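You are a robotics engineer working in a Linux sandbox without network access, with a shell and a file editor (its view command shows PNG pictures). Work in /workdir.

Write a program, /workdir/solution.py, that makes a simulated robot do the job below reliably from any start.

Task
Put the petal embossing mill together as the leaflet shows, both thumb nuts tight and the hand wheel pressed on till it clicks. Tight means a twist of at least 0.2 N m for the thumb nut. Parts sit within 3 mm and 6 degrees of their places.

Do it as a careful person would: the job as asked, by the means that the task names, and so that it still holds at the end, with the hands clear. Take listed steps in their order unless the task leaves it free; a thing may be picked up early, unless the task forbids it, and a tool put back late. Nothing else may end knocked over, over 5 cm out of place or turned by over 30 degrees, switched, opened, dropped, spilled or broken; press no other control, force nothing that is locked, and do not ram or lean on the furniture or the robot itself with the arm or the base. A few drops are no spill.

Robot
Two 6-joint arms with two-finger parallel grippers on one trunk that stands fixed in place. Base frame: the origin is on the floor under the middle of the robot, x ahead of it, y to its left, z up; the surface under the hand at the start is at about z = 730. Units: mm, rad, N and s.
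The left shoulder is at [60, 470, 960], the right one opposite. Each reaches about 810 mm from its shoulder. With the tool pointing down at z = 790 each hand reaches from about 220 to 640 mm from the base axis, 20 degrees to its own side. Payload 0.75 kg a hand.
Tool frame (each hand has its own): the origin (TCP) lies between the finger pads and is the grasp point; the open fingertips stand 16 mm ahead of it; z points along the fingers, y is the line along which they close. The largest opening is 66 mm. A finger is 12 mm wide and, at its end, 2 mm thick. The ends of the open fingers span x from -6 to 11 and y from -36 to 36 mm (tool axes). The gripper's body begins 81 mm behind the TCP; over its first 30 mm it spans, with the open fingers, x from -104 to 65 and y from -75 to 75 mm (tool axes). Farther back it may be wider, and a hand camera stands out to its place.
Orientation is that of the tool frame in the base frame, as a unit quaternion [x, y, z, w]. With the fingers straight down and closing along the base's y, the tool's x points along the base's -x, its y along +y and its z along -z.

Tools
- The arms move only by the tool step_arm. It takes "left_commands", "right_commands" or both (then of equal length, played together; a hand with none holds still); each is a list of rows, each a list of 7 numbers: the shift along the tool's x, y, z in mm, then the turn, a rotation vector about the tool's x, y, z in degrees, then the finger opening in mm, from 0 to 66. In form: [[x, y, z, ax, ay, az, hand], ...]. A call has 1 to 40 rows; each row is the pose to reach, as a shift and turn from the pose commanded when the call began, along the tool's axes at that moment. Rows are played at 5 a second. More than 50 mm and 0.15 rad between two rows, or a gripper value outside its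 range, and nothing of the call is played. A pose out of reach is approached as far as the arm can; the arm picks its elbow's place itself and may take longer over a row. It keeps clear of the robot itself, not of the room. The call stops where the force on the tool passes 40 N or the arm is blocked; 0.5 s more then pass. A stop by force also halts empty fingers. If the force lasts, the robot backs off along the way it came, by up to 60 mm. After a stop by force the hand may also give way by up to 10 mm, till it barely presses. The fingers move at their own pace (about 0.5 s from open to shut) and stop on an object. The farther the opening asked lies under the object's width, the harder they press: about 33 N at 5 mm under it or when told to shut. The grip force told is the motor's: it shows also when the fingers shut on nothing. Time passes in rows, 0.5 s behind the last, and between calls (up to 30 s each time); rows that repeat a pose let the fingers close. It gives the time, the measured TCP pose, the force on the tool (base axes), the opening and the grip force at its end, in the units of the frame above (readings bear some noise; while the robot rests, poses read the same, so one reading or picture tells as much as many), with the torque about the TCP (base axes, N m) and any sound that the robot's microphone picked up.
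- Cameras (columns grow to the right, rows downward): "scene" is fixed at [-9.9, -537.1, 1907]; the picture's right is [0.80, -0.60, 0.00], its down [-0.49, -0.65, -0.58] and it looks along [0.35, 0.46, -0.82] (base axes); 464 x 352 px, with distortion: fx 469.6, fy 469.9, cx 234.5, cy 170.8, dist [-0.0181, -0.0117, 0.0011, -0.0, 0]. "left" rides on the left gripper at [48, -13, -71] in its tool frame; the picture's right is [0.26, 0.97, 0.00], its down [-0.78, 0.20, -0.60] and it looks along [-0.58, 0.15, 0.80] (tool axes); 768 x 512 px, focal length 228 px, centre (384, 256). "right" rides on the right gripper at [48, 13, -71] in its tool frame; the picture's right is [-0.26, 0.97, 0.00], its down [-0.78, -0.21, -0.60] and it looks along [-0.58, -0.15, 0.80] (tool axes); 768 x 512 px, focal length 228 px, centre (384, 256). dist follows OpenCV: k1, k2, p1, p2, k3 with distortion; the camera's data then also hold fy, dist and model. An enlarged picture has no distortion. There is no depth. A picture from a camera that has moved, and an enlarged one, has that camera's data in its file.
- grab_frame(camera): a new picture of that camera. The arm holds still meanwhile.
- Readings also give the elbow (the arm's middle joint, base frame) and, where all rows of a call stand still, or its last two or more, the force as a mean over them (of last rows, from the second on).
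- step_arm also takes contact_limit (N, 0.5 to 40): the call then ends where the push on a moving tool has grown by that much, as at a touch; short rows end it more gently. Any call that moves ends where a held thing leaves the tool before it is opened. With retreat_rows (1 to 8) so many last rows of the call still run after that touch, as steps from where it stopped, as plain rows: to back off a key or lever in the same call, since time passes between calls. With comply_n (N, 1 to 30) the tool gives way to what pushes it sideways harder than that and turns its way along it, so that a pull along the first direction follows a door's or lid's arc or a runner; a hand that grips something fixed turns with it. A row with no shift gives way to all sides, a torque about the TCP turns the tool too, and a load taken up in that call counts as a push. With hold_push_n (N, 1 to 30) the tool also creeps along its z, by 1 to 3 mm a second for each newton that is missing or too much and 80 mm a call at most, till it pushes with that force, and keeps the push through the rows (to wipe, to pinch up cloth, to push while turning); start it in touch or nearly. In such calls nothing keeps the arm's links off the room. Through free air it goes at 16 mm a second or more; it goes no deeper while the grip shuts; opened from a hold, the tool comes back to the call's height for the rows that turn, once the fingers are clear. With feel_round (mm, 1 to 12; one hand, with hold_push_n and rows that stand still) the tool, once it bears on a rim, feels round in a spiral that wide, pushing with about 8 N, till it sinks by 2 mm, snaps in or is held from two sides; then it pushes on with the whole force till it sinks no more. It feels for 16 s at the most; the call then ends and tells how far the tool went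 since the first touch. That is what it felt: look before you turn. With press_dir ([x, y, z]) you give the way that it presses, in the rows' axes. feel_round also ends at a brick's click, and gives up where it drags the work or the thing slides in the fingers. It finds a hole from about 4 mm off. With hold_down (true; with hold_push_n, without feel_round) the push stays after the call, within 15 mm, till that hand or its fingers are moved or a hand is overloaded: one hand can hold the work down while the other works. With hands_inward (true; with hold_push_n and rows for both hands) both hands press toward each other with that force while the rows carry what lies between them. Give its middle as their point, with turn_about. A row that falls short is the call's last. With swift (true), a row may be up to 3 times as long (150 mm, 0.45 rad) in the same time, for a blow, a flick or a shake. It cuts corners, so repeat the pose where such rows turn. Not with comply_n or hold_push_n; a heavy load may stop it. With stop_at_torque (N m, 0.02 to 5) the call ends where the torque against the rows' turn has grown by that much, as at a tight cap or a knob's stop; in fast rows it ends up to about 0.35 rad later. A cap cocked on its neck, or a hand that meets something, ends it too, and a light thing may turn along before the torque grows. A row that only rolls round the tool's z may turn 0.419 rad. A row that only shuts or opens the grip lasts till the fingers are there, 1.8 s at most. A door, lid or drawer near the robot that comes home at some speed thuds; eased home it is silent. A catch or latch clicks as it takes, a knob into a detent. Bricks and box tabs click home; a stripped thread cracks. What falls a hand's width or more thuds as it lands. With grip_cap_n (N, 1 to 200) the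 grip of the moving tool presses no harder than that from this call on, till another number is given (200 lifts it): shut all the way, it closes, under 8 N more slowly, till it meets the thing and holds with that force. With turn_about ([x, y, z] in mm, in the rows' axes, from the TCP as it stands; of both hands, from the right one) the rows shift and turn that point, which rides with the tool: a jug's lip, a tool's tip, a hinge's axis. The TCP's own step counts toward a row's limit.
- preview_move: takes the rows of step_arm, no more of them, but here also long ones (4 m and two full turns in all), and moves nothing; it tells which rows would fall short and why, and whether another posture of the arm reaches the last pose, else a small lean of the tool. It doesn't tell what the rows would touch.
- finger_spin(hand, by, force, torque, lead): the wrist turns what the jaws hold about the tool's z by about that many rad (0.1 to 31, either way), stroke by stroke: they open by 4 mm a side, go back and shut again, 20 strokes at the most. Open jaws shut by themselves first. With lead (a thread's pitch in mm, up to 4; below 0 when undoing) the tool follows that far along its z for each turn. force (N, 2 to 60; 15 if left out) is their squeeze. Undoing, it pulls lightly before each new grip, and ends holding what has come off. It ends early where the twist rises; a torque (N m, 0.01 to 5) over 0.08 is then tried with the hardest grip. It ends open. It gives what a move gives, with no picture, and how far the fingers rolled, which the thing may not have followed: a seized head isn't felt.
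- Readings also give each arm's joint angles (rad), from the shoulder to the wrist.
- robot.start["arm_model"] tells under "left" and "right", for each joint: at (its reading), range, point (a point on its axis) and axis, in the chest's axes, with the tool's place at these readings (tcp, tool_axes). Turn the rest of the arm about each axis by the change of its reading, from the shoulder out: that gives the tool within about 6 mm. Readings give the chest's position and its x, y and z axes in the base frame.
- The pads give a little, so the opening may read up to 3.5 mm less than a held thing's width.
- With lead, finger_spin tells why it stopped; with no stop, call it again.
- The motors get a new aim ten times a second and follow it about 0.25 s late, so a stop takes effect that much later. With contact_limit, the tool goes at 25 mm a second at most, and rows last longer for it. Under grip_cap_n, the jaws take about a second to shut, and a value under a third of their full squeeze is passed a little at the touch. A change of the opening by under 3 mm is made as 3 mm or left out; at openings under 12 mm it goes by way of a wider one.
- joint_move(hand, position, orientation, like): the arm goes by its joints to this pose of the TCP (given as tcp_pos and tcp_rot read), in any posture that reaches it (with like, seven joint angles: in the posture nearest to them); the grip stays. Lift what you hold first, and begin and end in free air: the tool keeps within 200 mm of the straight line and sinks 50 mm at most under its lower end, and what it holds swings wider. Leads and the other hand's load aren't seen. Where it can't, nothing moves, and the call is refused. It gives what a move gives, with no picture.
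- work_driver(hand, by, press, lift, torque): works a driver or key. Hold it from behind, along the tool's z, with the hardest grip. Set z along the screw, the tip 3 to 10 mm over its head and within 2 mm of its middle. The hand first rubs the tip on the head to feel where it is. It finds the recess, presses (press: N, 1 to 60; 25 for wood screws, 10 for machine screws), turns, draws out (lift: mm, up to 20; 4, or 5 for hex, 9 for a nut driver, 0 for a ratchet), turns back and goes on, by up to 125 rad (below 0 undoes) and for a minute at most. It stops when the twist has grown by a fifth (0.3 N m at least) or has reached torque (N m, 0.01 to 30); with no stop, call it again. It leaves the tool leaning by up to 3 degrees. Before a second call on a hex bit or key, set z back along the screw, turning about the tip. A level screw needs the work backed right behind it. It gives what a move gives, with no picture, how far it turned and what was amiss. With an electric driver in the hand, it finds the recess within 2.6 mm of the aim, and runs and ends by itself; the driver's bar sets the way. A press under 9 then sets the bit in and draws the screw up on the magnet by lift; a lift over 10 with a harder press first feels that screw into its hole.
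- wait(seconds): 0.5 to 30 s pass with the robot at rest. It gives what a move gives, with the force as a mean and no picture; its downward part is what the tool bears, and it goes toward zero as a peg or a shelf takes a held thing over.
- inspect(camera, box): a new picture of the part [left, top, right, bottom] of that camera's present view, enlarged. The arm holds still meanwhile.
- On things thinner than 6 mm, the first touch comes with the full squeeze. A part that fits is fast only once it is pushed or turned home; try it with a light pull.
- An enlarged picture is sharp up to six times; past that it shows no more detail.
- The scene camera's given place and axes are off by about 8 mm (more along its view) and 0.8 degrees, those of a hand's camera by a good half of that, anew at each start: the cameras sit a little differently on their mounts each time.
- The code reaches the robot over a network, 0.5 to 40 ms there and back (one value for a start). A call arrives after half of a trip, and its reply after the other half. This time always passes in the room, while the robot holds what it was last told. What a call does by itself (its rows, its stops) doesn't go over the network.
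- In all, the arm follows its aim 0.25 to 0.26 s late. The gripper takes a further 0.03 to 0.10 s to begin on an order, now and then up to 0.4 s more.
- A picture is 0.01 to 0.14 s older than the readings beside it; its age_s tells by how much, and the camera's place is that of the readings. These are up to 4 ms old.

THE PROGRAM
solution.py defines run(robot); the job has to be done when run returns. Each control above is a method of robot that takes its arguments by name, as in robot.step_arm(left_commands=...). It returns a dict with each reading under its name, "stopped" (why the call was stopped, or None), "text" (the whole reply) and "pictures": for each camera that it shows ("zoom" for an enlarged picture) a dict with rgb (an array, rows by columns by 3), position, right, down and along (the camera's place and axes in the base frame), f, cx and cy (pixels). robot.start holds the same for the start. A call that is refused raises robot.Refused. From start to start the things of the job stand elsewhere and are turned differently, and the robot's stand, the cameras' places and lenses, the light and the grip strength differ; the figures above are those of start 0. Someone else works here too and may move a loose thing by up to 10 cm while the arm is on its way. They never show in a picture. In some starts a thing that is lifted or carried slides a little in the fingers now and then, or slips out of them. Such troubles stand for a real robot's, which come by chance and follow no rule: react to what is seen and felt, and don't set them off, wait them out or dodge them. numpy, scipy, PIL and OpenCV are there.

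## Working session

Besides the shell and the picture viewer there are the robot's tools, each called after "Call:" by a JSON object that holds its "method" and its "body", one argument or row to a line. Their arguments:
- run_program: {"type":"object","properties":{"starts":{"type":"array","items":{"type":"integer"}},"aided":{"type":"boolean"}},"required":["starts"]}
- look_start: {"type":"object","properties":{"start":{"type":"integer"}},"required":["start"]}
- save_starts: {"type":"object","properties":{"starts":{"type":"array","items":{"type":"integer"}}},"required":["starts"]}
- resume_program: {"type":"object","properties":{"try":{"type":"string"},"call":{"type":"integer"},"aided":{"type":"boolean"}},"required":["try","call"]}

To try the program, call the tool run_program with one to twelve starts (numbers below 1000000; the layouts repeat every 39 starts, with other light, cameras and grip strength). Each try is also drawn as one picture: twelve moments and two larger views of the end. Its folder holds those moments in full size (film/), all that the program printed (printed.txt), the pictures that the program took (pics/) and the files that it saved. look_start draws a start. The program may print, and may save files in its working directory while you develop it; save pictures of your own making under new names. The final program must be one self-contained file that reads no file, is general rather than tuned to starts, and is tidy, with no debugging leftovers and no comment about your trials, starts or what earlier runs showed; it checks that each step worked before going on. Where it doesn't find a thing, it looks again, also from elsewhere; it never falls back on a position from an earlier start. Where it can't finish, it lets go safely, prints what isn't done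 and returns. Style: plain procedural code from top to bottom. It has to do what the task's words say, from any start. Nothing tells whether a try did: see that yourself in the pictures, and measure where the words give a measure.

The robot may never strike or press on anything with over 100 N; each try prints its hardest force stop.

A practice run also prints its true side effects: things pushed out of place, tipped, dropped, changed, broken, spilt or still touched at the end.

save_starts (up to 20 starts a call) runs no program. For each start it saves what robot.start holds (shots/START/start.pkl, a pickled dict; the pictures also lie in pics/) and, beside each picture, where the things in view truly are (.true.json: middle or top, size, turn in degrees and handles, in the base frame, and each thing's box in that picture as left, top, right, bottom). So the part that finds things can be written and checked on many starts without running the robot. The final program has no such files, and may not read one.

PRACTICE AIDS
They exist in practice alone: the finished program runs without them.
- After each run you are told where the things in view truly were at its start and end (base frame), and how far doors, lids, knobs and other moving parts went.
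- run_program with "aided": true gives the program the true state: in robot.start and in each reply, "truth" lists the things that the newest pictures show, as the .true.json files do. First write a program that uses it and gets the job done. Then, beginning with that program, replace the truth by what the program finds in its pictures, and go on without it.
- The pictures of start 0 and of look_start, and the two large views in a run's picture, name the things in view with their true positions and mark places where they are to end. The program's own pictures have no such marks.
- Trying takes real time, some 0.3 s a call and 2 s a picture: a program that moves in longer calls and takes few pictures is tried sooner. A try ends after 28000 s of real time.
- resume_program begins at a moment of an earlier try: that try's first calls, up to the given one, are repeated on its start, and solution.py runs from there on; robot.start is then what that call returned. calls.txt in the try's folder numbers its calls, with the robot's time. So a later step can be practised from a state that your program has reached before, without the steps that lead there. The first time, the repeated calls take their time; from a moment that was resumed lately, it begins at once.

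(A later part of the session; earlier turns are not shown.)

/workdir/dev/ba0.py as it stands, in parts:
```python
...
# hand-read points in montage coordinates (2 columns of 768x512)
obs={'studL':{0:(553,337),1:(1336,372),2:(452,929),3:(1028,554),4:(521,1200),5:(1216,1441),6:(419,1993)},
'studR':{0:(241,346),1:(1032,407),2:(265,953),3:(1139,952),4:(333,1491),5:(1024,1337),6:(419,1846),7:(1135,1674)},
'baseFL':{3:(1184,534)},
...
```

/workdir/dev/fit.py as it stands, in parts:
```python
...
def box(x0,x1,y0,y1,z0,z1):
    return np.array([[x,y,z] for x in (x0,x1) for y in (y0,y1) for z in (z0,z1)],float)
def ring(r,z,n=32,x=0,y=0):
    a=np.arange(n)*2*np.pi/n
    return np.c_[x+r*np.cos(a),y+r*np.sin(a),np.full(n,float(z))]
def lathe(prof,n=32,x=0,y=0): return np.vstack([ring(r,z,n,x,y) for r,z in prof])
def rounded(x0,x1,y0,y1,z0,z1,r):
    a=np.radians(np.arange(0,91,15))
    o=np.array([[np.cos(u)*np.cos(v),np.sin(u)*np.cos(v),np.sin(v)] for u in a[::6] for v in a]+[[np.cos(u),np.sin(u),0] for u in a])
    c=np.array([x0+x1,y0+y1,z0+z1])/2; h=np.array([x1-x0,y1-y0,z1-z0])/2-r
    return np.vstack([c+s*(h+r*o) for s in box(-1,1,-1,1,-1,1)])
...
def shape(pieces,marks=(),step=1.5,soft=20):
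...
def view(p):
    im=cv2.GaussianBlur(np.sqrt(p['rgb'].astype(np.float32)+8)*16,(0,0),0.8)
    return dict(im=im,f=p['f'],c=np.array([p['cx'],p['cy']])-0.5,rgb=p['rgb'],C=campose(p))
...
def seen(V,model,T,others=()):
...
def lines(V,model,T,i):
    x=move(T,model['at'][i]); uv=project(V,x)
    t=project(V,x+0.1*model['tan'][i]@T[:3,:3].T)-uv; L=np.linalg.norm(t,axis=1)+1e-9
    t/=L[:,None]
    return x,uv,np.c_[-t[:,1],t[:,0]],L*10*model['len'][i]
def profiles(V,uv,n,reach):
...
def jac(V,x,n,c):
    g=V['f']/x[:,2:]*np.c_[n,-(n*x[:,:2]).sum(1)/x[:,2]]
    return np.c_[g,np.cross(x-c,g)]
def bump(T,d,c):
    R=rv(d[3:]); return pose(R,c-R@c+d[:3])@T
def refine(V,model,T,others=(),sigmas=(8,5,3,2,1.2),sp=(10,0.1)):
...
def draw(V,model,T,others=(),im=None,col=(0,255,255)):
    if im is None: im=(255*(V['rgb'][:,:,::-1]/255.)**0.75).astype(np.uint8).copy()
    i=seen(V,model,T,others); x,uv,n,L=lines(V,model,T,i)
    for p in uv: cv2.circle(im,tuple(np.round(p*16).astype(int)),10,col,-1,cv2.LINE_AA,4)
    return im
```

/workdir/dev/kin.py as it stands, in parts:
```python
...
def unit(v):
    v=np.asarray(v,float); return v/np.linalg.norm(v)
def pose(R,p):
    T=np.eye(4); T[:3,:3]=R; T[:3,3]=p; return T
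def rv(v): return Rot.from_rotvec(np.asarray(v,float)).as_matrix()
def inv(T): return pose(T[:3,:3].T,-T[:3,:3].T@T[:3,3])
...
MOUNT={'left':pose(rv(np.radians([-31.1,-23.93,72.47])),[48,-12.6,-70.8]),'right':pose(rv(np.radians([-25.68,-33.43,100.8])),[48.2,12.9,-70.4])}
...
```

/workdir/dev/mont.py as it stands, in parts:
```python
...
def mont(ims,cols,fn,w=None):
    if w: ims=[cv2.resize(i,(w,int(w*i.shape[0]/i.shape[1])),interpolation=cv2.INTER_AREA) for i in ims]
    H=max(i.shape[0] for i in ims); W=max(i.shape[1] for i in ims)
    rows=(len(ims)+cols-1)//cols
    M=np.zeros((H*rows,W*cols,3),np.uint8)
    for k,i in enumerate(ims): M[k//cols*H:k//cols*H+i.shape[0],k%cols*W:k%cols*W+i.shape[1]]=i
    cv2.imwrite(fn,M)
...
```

```bash
cd /workdir; sed -i "s/3:(1028,554)/3:(1139,952)/; s/2:(265,953),3:(1139,952)/2:(265,953),3:(1028,554)/" dev/ba0.py; cat >> dev/ba0.py <<'E'
pickle.dump(Ts(s.x),open('/tmp/T0.pkl','wb'))
E
python3 dev/ba0.py | sed -n 9,19p
cat > dev/dims.py <<'E'
import sys; sys.path.insert(0,'dev')
from fit import *; from mont import *
from scipy.spatial import cKDTree
def fitdims(fn,p,free,Vs,Ts,iters=(4,3,2,1.5,1.2,1.0),others=None,quiet=False):
    p=dict(p); Ts=list(Ts); p0=dict(p)
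    for sg in iters:
        M=fn(p); dP=[]
        for k in free:
            q=dict(p); q[k]+=0.05; N=fn(q)
            ft=lambda m:np.c_[m['at'],3*(m['n1']+m['n2'])]
            dist,j=cKDTree(ft(N)).query(ft(M)); d=N['at'][j]-M['at']; d-=(d*M['tan']).sum(1)[:,None]*M['tan']
            d[np.linalg.norm(d,axis=1)>0.16]=0
            dP.append(d/0.05)
        dP=np.array(dP); nf=len(free); Js=[];S=[];Es=[];Ls=[];cs=[]
        for v,(V,T) in enumerate(zip(Vs,Ts)):
            i=seen(V,M,T,others[v] if others else ()); x,uv,n,L=lines(V,M,T,i); c=x.mean(0); cs.append(c)
            s,e=profiles(V,uv,n,int(3*sg+2)); j=jac(V,x,n,c); J=np.zeros((len(i),nf+6*len(Vs)))
            J[:,nf+6*v:nf+6*v+6]=j; J[:,:nf]=np.einsum('kij,ij->ik',dP[:,i],j[:,:3]@T[:3,:3])
            Js.append(J);S.append(s);Es.append(e);Ls.append(L)
        J,s,e,L=map(np.concatenate,(Js,S,Es,Ls)); d=np.zeros(J.shape[1])
        P=np.diag(np.r_[np.full(nf,1.),np.tile([.01]*3+[100]*3,len(Vs))])
        for _ in range(8):
            r=s-(J@d)[:,None]; w=e*np.exp(-r*r/(2*sg*sg)); W=w.sum(1)
            t=(w*s).sum(1)/(W+1e-9); k=np.minimum(L,8)/8*W/(W+0.15)/sg**2*0.3
            H=J.T@(k[:,None]*J)+P; d=np.linalg.solve(H,J.T@(k*t))
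        for a,kk in enumerate(free): p[kk]+=d[a]
        Ts=[bump(T,d[nf+6*v:nf+6*v+6],cs[v]) for v,T in enumerate(Ts)]
    sd=np.sqrt(np.diag(np.linalg.inv(H)))
    if not quiet: print(' '.join(f'{k}={p[k]:.2f}({sd[a]:.2f})' for a,k in enumerate(free)),'score',round(float((w.max(1)*L).sum()/L.sum()),2))
    return p,Ts
def prism(poly,axis,a,b):
    poly=np.array(poly,float)
    return np.vstack([np.insert(poly,axis,v,axis=1) for v in (a,b)])
def frame(p):
    g=type('o',(),p)
    P=[rounded(g.bx0,g.bx1,-76,76,0,g.zb,g.br)]
    for s in (1,-1):
        y0,y1=s*g.yi,s*g.yo
        P.append(box(-g.w,g.w,y0,y1,g.zb-1,g.z1))
        for u in (1,-1):
            P.append(prism([[u*g.w,g.z1-1],[u*g.s1,g.z1-1],[u*g.s1,g.z2-g.c1z],[u*(g.s1+g.c1x),g.z2],[u*g.w,g.z2]],1,y0,y1))
            P.append(np.vstack([box(u*g.s2,u*g.w,y0,y1,g.z2-1,g.zt-g.cz),box(u*(g.s2+g.cx),u*g.w,y0+s*g.cy,y1-s*g.cy,g.zt,g.zt)]))
        P.append(lathe([(g.rs,g.zt-1),(g.rs,g.zs-0.8),(g.rs-0.8,g.zs)],24,s*g.xs,s*(g.yi+g.yo)/2))
    a,b,c,d,t=g.kx0,g.kx1,-g.ky,g.ky,g.kt
    P+=[box(a,a+t,c,d,g.zb-1,g.kz),box(b-t,b,c,d,g.zb-1,g.kz),box(a,b,c,c+t,g.zb-1,g.kz),box(a,b,d-t,d,g.zb-1,g.kz)]
    return shape(P)
PF=dict(bx0=-78,bx1=50,zb=12,br=3,yi=58,yo=70,w=29,z1=44,s1=5.5,z2=58,c1z=2,c1x=2,s2=10.5,zt=112,cz=3,cx=2,cy=2,rs=3,zs=134,xs=19.4,kx0=-66,kx1=-50,ky=15,kt=3,kz=50)
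E
cat > /tmp/t.py <<'E'
import sys; sys.path.insert(0,'dev')
from dims import *
import pickle,time
D=[d for d in pickle.load(open('runs/003_start8/data.pkl','rb')) if d['tag'].startswith('frame')]
Vs=[view(d['zoom']) for d in D]; Ts=[T@pose(np.eye(3),[30,0,0]) for T in pickle.load(open('/tmp/T0.pkl','rb'))]
t=time.time(); M=frame(PF); print(time.time()-t,len(M['at']),len(M['planes']))
mont([draw(Vs[j],M,Ts[j]) for j in (0,1,2,6)],2,'/tmp/a.png')
E
python3 /tmp/t.py
```

```text
[ 30.3  28.9  70.   12.2  12.8  19.3 133.9]
[[-1.120e+01  2.100e+00 -1.330e+01 -1.100e+00  2.700e+00 -2.000e-01]
 [ 1.000e+00  2.300e+00  3.500e+00 -2.300e+00  1.200e+00  1.200e+00]
 [ 1.510e+01 -8.500e+00  1.960e+01 -4.700e+00  1.000e-01  1.600e+00]
 [-9.000e-01 -3.740e+01  1.274e+02 -6.540e+01 -7.700e+00  3.900e+00]
 [-9.100e+00 -7.000e+00  4.200e+00 -2.600e+00  5.100e+00 -7.000e-01]
 [ 4.300e+00 -1.000e-01 -6.900e+00  0.000e+00  1.200e+00  8.000e-01]
 [ 2.700e+00  1.110e+01  7.600e+00  2.300e+00 -0.000e+00  1.000e+00]
 [-3.000e-01  5.000e-01  1.000e-01 -1.000e-01 -1.000e-01 -1.000e-01]
 [ 0.000e+00  0.000e+00  0.000e+00  0.000e+00  0.000e+00  0.000e+00]]
[ 0.2  0.6  0.  -0.1 -0.   0.1 -0.  -0.1 -0.1  0.   0.2 -0.   0.2 -0.1
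0.3548398017883301 7760 358
```

View /tmp/a.png

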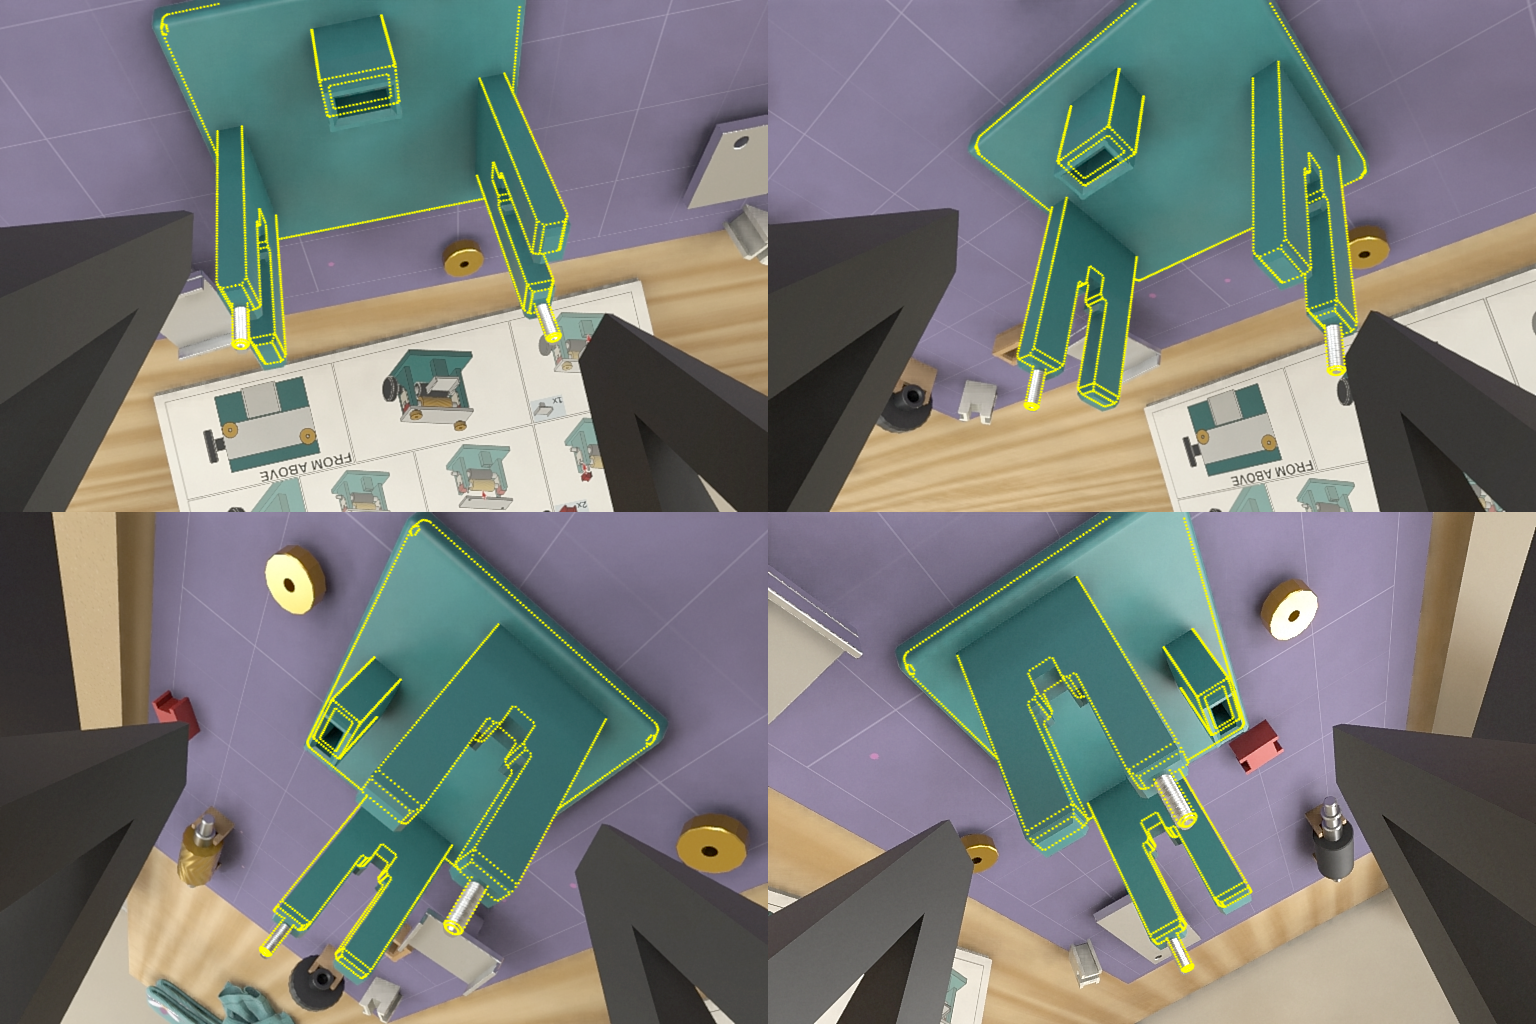

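```bash
cd /workdir; cat >> dev/fit.py <<'E'
def edge_maps(V,scale):
    if ('maps',scale) not in V:
        im=cv2.resize(V['im'],None,fx=1/scale,fy=1/scale,interpolation=cv2.INTER_AREA)
        gx,gy=cv2.Sobel(im,-1,1,0)/8,cv2.Sobel(im,-1,0,1)/8
        xx,yy,xy=(gx*gx).sum(2),(gy*gy).sum(2),(gx*gy).sum(2)
        m=xx+yy; a=np.arctan2(2*xy,xx-yy); s=m/(m+25)
        V['maps',scale]=np.array([np.pad(cv2.GaussianBlur(s*np.maximum(np.cos(a-k*np.pi/6),0)**2,(0,0),0.9),1) for k in range(12)],np.float32)
    return V['maps',scale]
def sweep(V,model,T,reach,others=(),turns=(0,),zooms=(1,),keep=3,scale=None):
    i=seen(V,model,T,others)
    if len(i)<6: return []
    x,uv,n,L=lines(V,model,T,i); c=x.mean(0)
    scale=scale or int(np.clip(round(reach*V['f']/c[2]/22),1,8))
    E=edge_maps(V,scale); R=int(reach*V['f']/c[2]/scale)+1
    j=np.unique(np.searchsorted(np.cumsum(L),np.linspace(0,L.sum(),250,endpoint=False)))
    s=np.arange(-R,R+1); out=[]
    for a in turns:
        for z in zooms:
            U=bump(T,np.r_[c*(z-1),unit(c)*np.radians(a)],c)
            _,uv,n,L=lines(V,model,U,i[j]); k=np.round(np.arctan2(n[:,1],n[:,0])*12/np.pi).astype(int)%12
            p=np.round((uv+.5)/scale+.5).astype(int)
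            S=E[k[:,None,None],np.clip(p[:,1,None,None]+s[:,None],0,E.shape[1]-1),np.clip(p[:,0,None,None]+s,0,E.shape[2]-1)].mean(0)
            for v,u in np.argwhere((S==cv2.dilate(S,np.ones((5,5))))&(S>0.8*S.max()))[:20]:
                aim=unit(c/c[2]+[s[u]*scale/V['f'],s[v]*scale/V['f'],0])
                out.append((float(S[v,u]),bump(U,np.r_[(aim*np.linalg.norm(c)-c)*z,0,0,0],c)))
    return sorted(out,key=lambda o:-o[0])[:keep]
E
sed -i 's/g.zb-1/g.zb/g; s/g.z1-1/g.z1/g; s/g.z2-1/g.z2/g; s/g.zt-1/g.zt/g' dev/dims.py
cat > /tmp/t.py <<'E'
import sys; sys.path.insert(0,'dev')
from dims import *
import pickle,time
np.set_printoptions(precision=1,suppress=True)
D=[d for d in pickle.load(open('runs/003_start8/data.pkl','rb')) if d['tag'].startswith('frame')]
Vs=[view(d['zoom']) for d in D]; W=pose(np.eye(3),[410,30,739])
PF.update(zt=115,kz=55,z1=48,z2=61,bx0=-79,bx1=50)
M=frame(PF); Ts=[]
for V in Vs:
    t=time.time()
    c=sweep(V,M,inv(V['C'])@W,40,turns=(-4,-2,0,2,4),zooms=(.94,1,1.06))
    r=[refine(V,M,T,sigmas=(12,8,5,3,2),sp=(20,.1)) for s,T in c]
    T,s=max(r,key=lambda o:o[1]); Ts.append(T); print([round(x[0],2) for x in c],[round(x[1],2) for x in r],time.time()-t)
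p,Ts=fitdims(frame,PF,[k for k in PF],Vs,Ts,iters=(4,3,3,2,2,1.5,1.2,1,1))
M=frame(p)
for V,T,d in zip(Vs,Ts,D):
    Ctrue=W@inv(T); Tt=Ctrue@inv(MOUNT[d['h']]); Tr=V['C']@inv(MOUNT[d['h']]); E=inv(Tr)@Tt
    print(d['tag'],'tcp err (base)',Tt[:3,3]-Tr[:3,3],'tool',E[:3,3],Rot.from_matrix(E[:3,:3]).as_rotvec(degrees=True))
pickle.dump((p,Ts),open('/tmp/T1.pkl','wb'))
def big(j,b):
    V=Vs[j]; k=3; W2=dict(V); W2['rgb']=cv2.resize(V['rgb'][b[1]:b[3],b[0]:b[2]],None,fx=k,fy=k,interpolation=cv2.INTER_CUBIC); W2['im']=W2['rgb']; W2['f']=V['f']*k; W2['c']=(V['c']-b[:2]+.5)*k-.5
    return draw(W2,M,Ts[j])
mont([big(1,[260,50,620,420]),big(2,[290,110,620,440])],2,'/tmp/a.png')
E
python3 /tmp/t.py
```

```text
[0.44, 0.43, 0.41] [0.63, 0.63, 0.63] 0.20409417152404785
[0.47, 0.46, 0.41] [0.63, 0.63, 0.63] 0.20261621475219727
[0.48, 0.46, 0.43] [0.61, 0.61, 0.61] 0.20267105102539062
[0.44, 0.43, 0.36] [0.63, 0.63, 0.63] 0.2080543041229248
[0.47, 0.43, 0.39] [0.64, 0.64, 0.64] 0.21169447898864746
[0.53, 0.48, 0.46] [0.68, 0.68, 0.68] 0.20300745964050293
[0.49, 0.49, 0.47] [0.71, 0.71, 0.71] 0.18708562850952148
[0.47, 0.45, 0.42] [0.71, 0.71, 0.71] 0.2195134162902832
[0.51, 0.5, 0.48] [0.72, 0.72, 0.72] 0.2135782241821289
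bx0=-77.35(0.10) bx1=50.25(0.12) zb=3.39(0.24) br=1.51(0.28) yi=56.68(0.08) yo=68.83(0.09) w=28.20(0.05) z1=40.91(0.26) s1=5.47(0.12) z2=52.50(0.25) c1z=1.46(1.00) c1x=-0.04(0.17) s2=10.13(0.04) zt=104.56(0.24) cz=3.12(0.10) cx=1.97(0.10) cy=1.46(0.06) rs=2.90(0.04) zs=123.55(0.27) xs=19.21(0.07) kx0=-65.07(0.10) kx1=-48.22(0.09) ky=14.59(0.06) kt=0.17(0.07) kz=47.84(0.22) score 0.72
frame_left_180_45 tcp err (base) [ 4.5 -6.2 -8.5] tool [-3.9 -5.8  9.1] [-2.9 -2.9 -0.2]
frame_left_135_40 tcp err (base) [ -0.5  -7.9 -15.3] tool [ 1.3 -5.  16.4] [-2.2  0.9  2.4]
frame_left_90_35 tcp err (base) [ -9.4  -4.7 -22.4] tool [ 9.7  0.5 22.7] [-0.7  5.2  0.6]
frame_left_150_85 tcp err (base) [ -1.2  -1.1 -21.8] tool [-6.7  4.  20.4] [-2.3 -3.4  0.2]
frame_left_100_65 tcp err (base) [ -0.4  -2.  -15.7] tool [-1.9 -0.1 15.7] [-2.8  3.8 -0.5]
frame_right_-135_40 tcp err (base) [-6.4  4.  -9.8] tool [5.1 7.3 8.7] [ 1.4 -1.1  0. ]
frame_right_-90_35 tcp err (base) [ -6.   -0.9 -15.4] tool [ 9.6  1.1 13.4] [1.4 2.  1. ]
frame_right_-100_65 tcp err (base) [ -3.2   1.6 -10.5] tool [-2.   3.  10.5] [2.6 1.2 2.2]
frame_right_-45_55 tcp err (base) [ -1.6  -0.7 -13.3] tool [ 0.2  3.5 12.9] [-0.9  2.3  2. ]
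```

View /tmp/a.png

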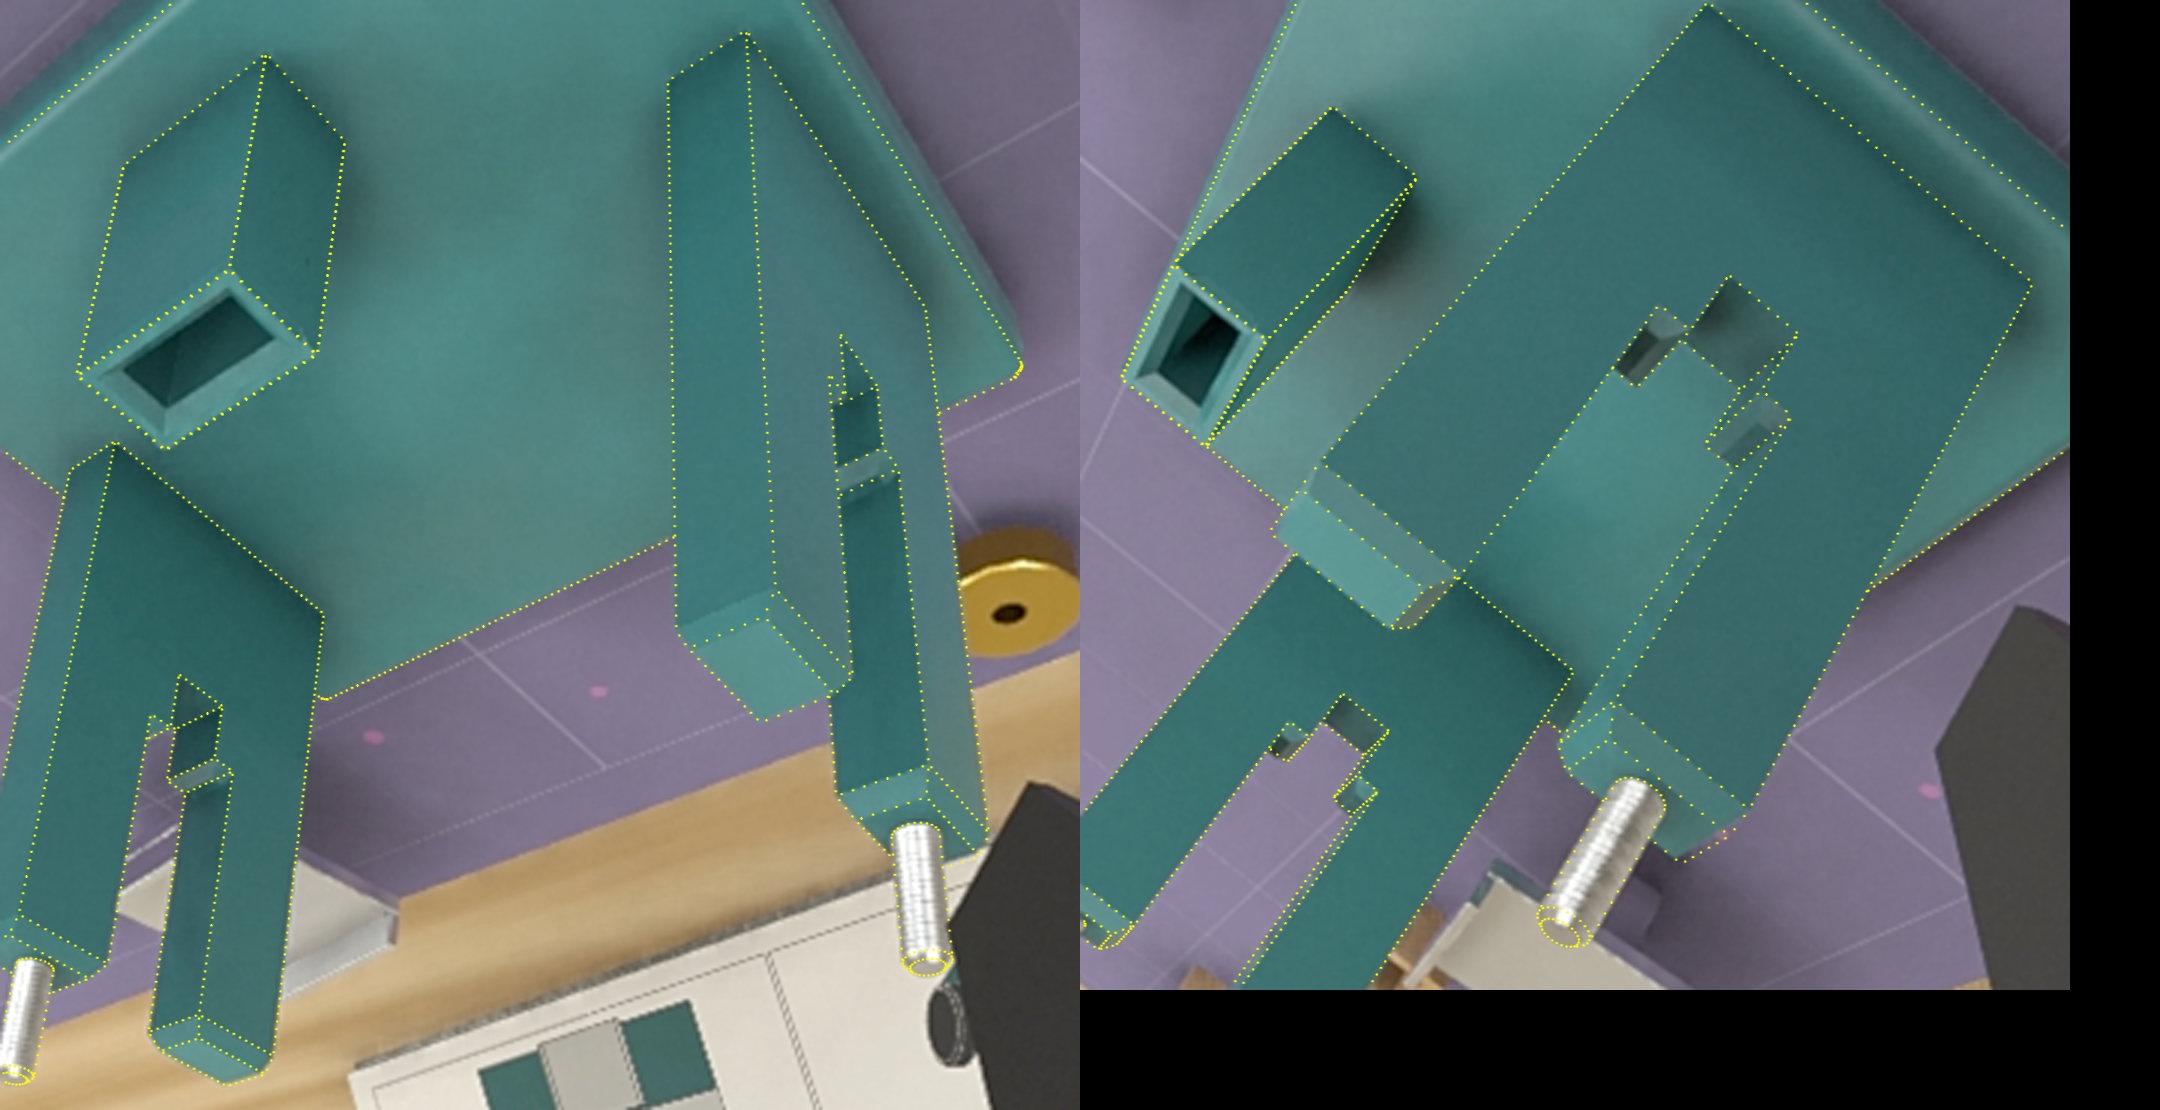

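```bash
cd /workdir; python3 - <<'E'
import re
s=open('dev/dims.py').read()
a=s.index("    a,b,c,d,t=g.kx0"); b=s.index("    return shape(P)\nPF")
s=s[:a]+'''    c=(g.kx0+g.kx1)/2; a=(g.kx1-g.kx0)/2
    for u in (1,-1):
        P.append(prism([[c+u*a,g.zb],[c+u*a,g.kz],[c+u*(a-g.kr),g.kz],[c+u*(a-g.kt),g.kz-g.kd],[c+u*(a-g.kt),g.zb]],1,-g.ky,g.ky))
        a2=g.ky
        P.append(prism([[u*a2,g.zb],[u*a2,g.kz],[u*(a2-g.kr),g.kz],[u*(a2-g.kt),g.kz-g.kd],[u*(a2-g.kt),g.zb]],0,g.kx0,g.kx1))
'''+s[b:]
s=re.sub(r"PF=dict\(.*\)","PF=dict(bx0=-78,bx1=50,zb=14,br=3,yi=57,yo=69,w=28.3,z1=51.6,s1=5.5,z2=63.6,c1z=3,c1x=2,s2=10.2,zt=115.6,cz=3,cx=2,cy=1.5,rs=3,zs=135,xs=19.3,kx0=-65.3,kx1=-48.4,ky=14.6,kt=4,kr=1.5,kd=3,kz=58.6)",s)
open('dev/dims.py','w').write(s)
E
cat >> dev/dims.py <<'E'
def big(V,M,T,b,k=3,others=()):
    W2=dict(V); W2['rgb']=cv2.resize(V['rgb'][b[1]:b[3],b[0]:b[2]],None,fx=k,fy=k,interpolation=cv2.INTER_CUBIC); W2['im']=W2['rgb']; W2['f']=V['f']*k; W2['c']=(V['c']-b[:2]+.5)*k-.5
    return draw(W2,M,T,others)
def tcperr(V,T,W,h):
    Tt=W@inv(T)@inv(MOUNT[h]); Tr=V['C']@inv(MOUNT[h]); E=inv(Tr)@Tt
    return 'base',(Tt[:3,3]-Tr[:3,3]).round(1),'tool',E[:3,3].round(1),Rot.from_matrix(E[:3,:3]).as_rotvec(degrees=True).round(1)
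E
cat > /tmp/t.py <<'E'
import sys; sys.path.insert(0,'dev')
from dims import *
import pickle,time
np.set_printoptions(precision=1,suppress=True)
D=[d for d in pickle.load(open('runs/003_start8/data.pkl','rb')) if d['tag'].startswith('frame')]
Vs=[view(d['zoom']) for d in D]; W=pose(np.eye(3),[410,30,739])
Ts=[T@pose(np.eye(3),[0,0,-11]) for T in pickle.load(open('/tmp/T1.pkl','rb'))[1]]
M=frame(PF); Ts=[refine(V,M,T,sigmas=(3,2,1.5))[0] for V,T in zip(Vs,Ts)]
p,Ts=fitdims(frame,PF,[k for k in PF if k not in('bx0',)],Vs,Ts,iters=(2,2,1.5,1.5,1.2,1,1))
M=frame(p)
for V,T,d in zip(Vs,Ts,D): print(d['tag'],*tcperr(V,T,W,d['h']))
pickle.dump((p,Ts),open('/tmp/T2.pkl','wb'))
mont([big(Vs[1],M,Ts[1],[190,0,620,300],2),big(Vs[6],M,Ts[6],[120,0,500,300],2)],2,'/tmp/a.png')
E
python3 /tmp/t.py
```

```text
bx1=49.96(0.11) zb=13.67(0.24) br=2.59(0.24) yi=56.20(0.08) yo=68.20(0.08) w=27.98(0.05) z1=50.89(0.26) s1=5.39(0.07) z2=62.47(0.29) c1z=0.21(0.33) c1x=2.73(0.99) s2=10.04(0.04) zt=114.09(0.25) cz=3.12(0.10) cx=1.95(0.10) cy=1.43(0.06) rs=2.88(0.04) zs=132.94(0.27) xs=19.02(0.07) kx0=-64.57(0.08) kx1=-47.88(0.07) ky=14.45(0.06) kt=4.06(0.09) kr=0.17(0.07) kd=2.16(0.19) kz=57.94(0.22) score 0.73
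frame_left_180_45 base [ 6.6 -6.1  0.2] tool [-8.3 -3.2  1.7] [-2.8 -2.8 -0.2]
frame_left_135_40 base [ 1.  -9.2 -6.7] tool [-4.2 -4.7  9.5] [-2.2  1.   2.4]
frame_left_90_35 base [ -9.2  -6.4 -13.7] tool [ 4.3 -3.4 16.8] [-0.7  5.2  0.6]
frame_left_150_85 base [ -0.9  -1.2 -14. ] tool [-3.9  2.3 13.3] [-2.4 -3.4  0.2]
frame_left_100_65 base [ 0.1 -2.7 -7.8] tool [-2.6  0.3  7.8] [-2.7  3.7 -0.5]
frame_right_-135_40 base [-4.5  5.3 -1.3] tool [-0.6  6.8  1.8] [ 1.3 -1.   0.1]
frame_right_-90_35 base [-5.6  0.6 -6.5] tool [3.8 3.5 6.8] [1.2 2.1 1.1]
frame_right_-100_65 base [-2.7  2.4 -2.5] tool [-2.6  2.5  2.5] [2.5 1.1 2.2]
frame_right_-45_55 base [-2.2  0.1 -5.1] tool [-1.6  1.4  5.1] [-0.9  2.2  2. ]
```

View /tmp/a.png

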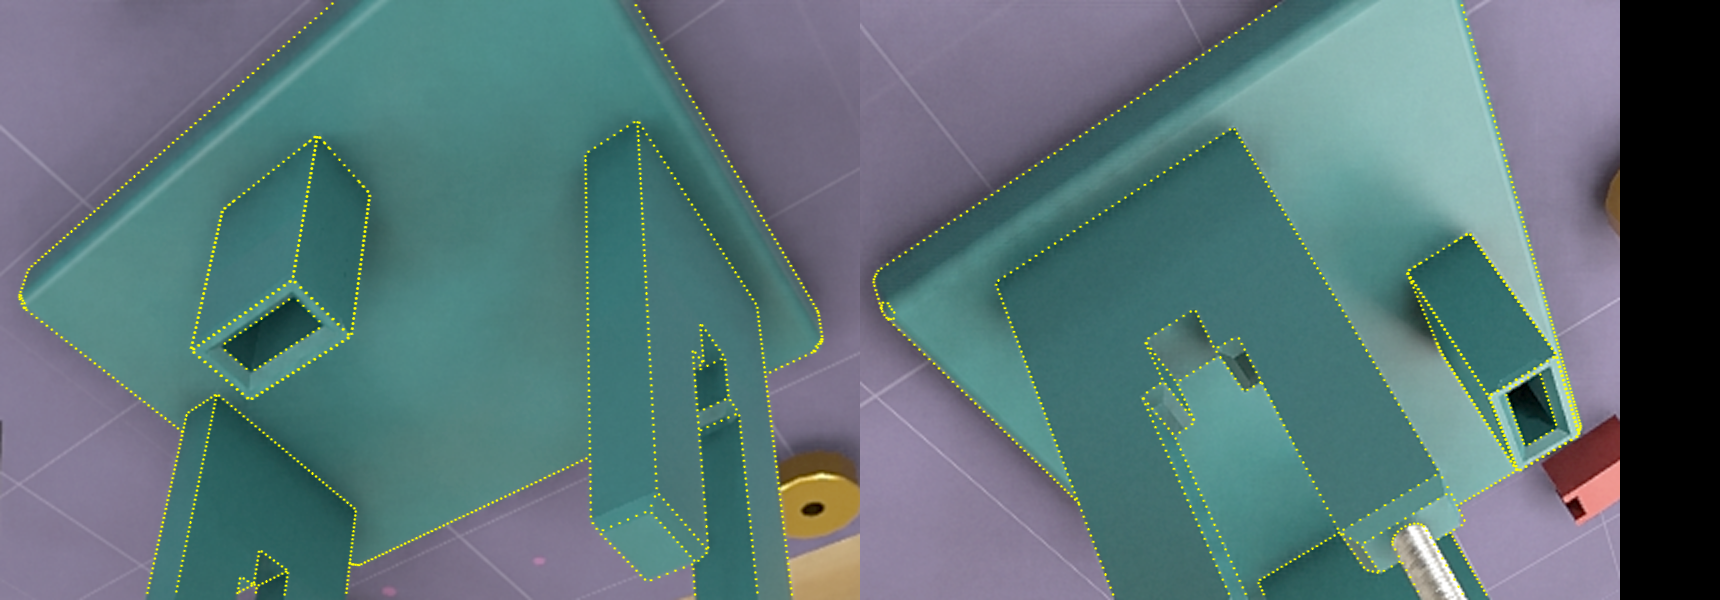

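```bash
cd /workdir; cat >> dev/dims.py <<'E'
def ns(p): return type('o',(),p)
def flanges(g):
    return [prism([[s*g.hy,0],[s*g.hy,g.h],[s*g.gy,g.h],[s*g.gy,g.fz],[s*(g.gy+g.fy),0]],0,u*g.cx,u*g.hx) for s in (1,-1) for u in (1,-1)]
def bearing(p):
    g=ns(p)
    P=flanges(g)+[box(-g.cx,g.cx,-g.hy,g.hy,0,g.nz)]
    P+=[prism([[u*g.cx,g.nz],[u*g.nx,g.nz],[u*g.nx,g.h-g.ncz],[u*(g.nx+g.ncx),g.h],[u*g.cx,g.h]],1,-g.hy,g.hy) for u in (1,-1)]
    return shape(P,step=1)
PB=dict(hx=14,hy=9.5,h=33,cx=9.7,gy=6.4,fz=2.5,fy=1.5,nz=20,nx=5.3,ncz=2,ncx=1.5)
def press(p):
    g=ns(p); return shape(flanges(g)+[box(-g.cx,g.cx,-g.hy,g.hy,0,g.h)],step=1)
PP=dict(hx=14,hy=9.5,h=16,cx=9.7,gy=6.4,fz=2.5,fy=1.5)
def nut(p):
    g=ns(p); return shape([lathe([(g.r-g.c,g.z0),(g.r,g.z0+g.c),(g.r,g.h-g.c),(g.r-g.c,g.h)],32),lathe([(g.r0,0),(g.r0,g.z0)],32)],[(ring(g.rh,g.h,24),[0,0,1])],step=1)
PN=dict(r=13.3,c=0.7,z0=4,h=15,r0=7,rh=3.4)
def feed(p):
    g=ns(p); return shape([box(-g.hx,g.hx,-g.hy,g.hy,g.z0,g.z1),box(g.t0,g.t1,-g.ty,g.ty,0,g.z0)]+[box(-g.hx,g.hx,s*g.ry,s*g.hy,g.z1,g.h) for s in (1,-1)])
PE=dict(hx=25,hy=29,z0=31,z1=36,h=44,ry=26,t0=-4,t1=4,ty=10)
def along_y(P): return [q[:,[0,2,1]] for q in P]
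def wheel(p):
    g=ns(p); return shape(along_y([lathe([(g.r-g.c,-g.l),(g.r,-g.l+g.c),(g.r,-g.lh-g.c),(g.r-g.c,-g.lh)],48),lathe([(g.rh,-g.lh),(g.rh,-g.ch),(g.rh-g.ch,0)],32)]),[(ring(g.rb,0,24)[:,[0,2,1]],[0,1,0])])
PW=dict(r=27.3,c=2,l=32,lh=17,rh=11,ch=0.8,rb=7)
def roller(p):
    g=ns(p); P=[lathe([(g.r-g.c,-g.l),(g.r,-g.l+g.c),(g.r,g.l-g.c),(g.r-g.c,g.l)],36)]
    for s in (1,-1):
        e=g.le if s>0 else g.le2
        P+=[lathe([(g.rc,s*g.l),(g.rc,s*(g.lc-.5)),(g.rc-.5,s*g.lc)],24),lathe([(g.rs,s*g.lc),(g.rs,s*(e-g.ce)),(g.rs-g.ce,s*e)],24)]
    if 'k0' in p: P.append(lathe([(g.rk,-g.k0),(g.rk,-g.k1)],24))
    return shape(along_y(P),step=2)
PR=dict(r=16.5,c=1,l=35,rc=8,lc=55,rs=5,le=73,le2=92,ce=1,rk=7,k0=74,k1=77)
PS=dict(r=16.3,c=0.3,l=35,rc=8,lc=52,rs=5,le=73,le2=73,ce=1)
def bridge(p):
    g=ns(p); return shape([box(-g.hx,g.hx,-g.hy,g.hy,0,g.h)],[(ring(g.rh,g.h,24,s*g.x,s*g.y),[0,0,1]) for s in (1,-1)],step=2)
PG=dict(hx=28,hy=76,h=8,rh=3.7,x=19,y=62)
E
cat > /tmp/t.py <<'E'
import sys; sys.path.insert(0,'dev')
from dims import *
import pickle,time
np.set_printoptions(precision=1,suppress=True)
A=pickle.load(open('runs/003_start8/data.pkl','rb'))
def W(c,yaw): return pose(rv([0,0,np.radians(yaw)]),c)
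jobs=[('bearing',bearing,PB,W([541,289,739],149+90),['h']),('press',press,PP,W([330,137,739],-84+90),['hx']),('nut',nut,PN,W([296,44,739],0),['r','r0','z0']),
('feed',feed,PE,W([487,-94,739],-171+90),['hy']),('wheel',wheel,PW,W([450,-290,773],0),['r']),('rubber',roller,PR,W([290,311,763],138-90)@pose(np.eye(3),[0,9.5,0]),['le']),('brass',roller,PS,W([290,-260,763],90),['le']),('bridge',bridge,PG,W([470,300,749],0),['hy'])]
ims=[];out={}
for name,fn,p,Wp,fix in jobs:
    D=[d for d in A if d['tag'].startswith(name)]; Vs=[view(d['zoom']) for d in D]; M=fn(p); Ts=[]
    for V in Vs:
        c=sweep(V,M,inv(V['C'])@Wp,25,turns=(-4,0,4),zooms=(.9,.95,1,1.05,1.1),keep=5)
        r=[refine(V,M,T,sigmas=(12,8,5,3,2),sp=(20,.06)) for s,T in c]
        T,s=max(r,key=lambda o:o[1]); Ts.append(T)
    print(name); p,Ts=fitdims(fn,p,[k for k in p if k not in fix],Vs,Ts,iters=(5,4,3,3,2,2,1.5,1.2)); M=fn(p); out[name]=(p,Ts)
    for V,T in list(zip(Vs,Ts))[:3]:
        im=draw(V,M,T); ims.append(im[:,128:640] if name in('bearing','press','nut','feed','wheel') else cv2.resize(im,(512,341),interpolation=cv2.INTER_AREA))
pickle.dump(out,open('/tmp/parts.pkl','wb'))
mont(ims[:12],4,'/tmp/a.png',440); mont(ims[12:],4,'/tmp/b.png',440)
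E
python3 /tmp/t.py
```

```text
bearing
hx=14.13(0.06) hy=9.56(0.05) cx=9.71(0.05) gy=6.42(0.04) fz=1.22(0.31) fy=0.48(0.50) nz=22.38(0.07) nx=5.38(0.03) ncz=1.56(0.07) ncx=1.54(0.04) score 0.8
press
hy=9.47(0.04) h=15.86(0.11) cx=9.65(0.05) gy=6.36(0.04) fz=1.51(0.66) fy=0.92(0.51) score 0.91
nut
c=0.02(0.03) h=13.10(0.11) rh=3.33(0.05) score 0.78
feed
hx=25.32(0.06) z0=29.28(0.15) z1=33.93(0.15) h=42.39(0.17) ry=27.65(0.04) t0=-4.10(0.13) t1=4.20(0.13) ty=10.03(0.10) score 0.69
wheel
c=2.05(0.03) l=31.10(0.09) lh=16.18(0.06) rh=10.00(0.04) ch=0.06(0.05) rb=6.78(0.07) score 0.63
rubber
r=15.48(0.14) c=0.06(0.20) l=35.08(0.22) rc=7.32(0.12) lc=55.32(0.25) rs=3.66(0.11) le2=92.63(0.66) ce=0.73(0.24) rk=11.51(0.29) k0=76.63(0.52) k1=77.29(0.59) score 0.12
brass
r=16.78(0.28) c=-0.06(0.62) l=33.64(0.38) rc=8.62(0.20) lc=51.35(0.34) rs=7.49(0.25) le2=71.14(0.52) ce=0.12(0.48) score 0.26
bridge
hx=28.06(0.08) h=7.86(0.12) rh=4.00(0.11) x=18.96(0.17) y=61.99(0.17) score 0.89
```

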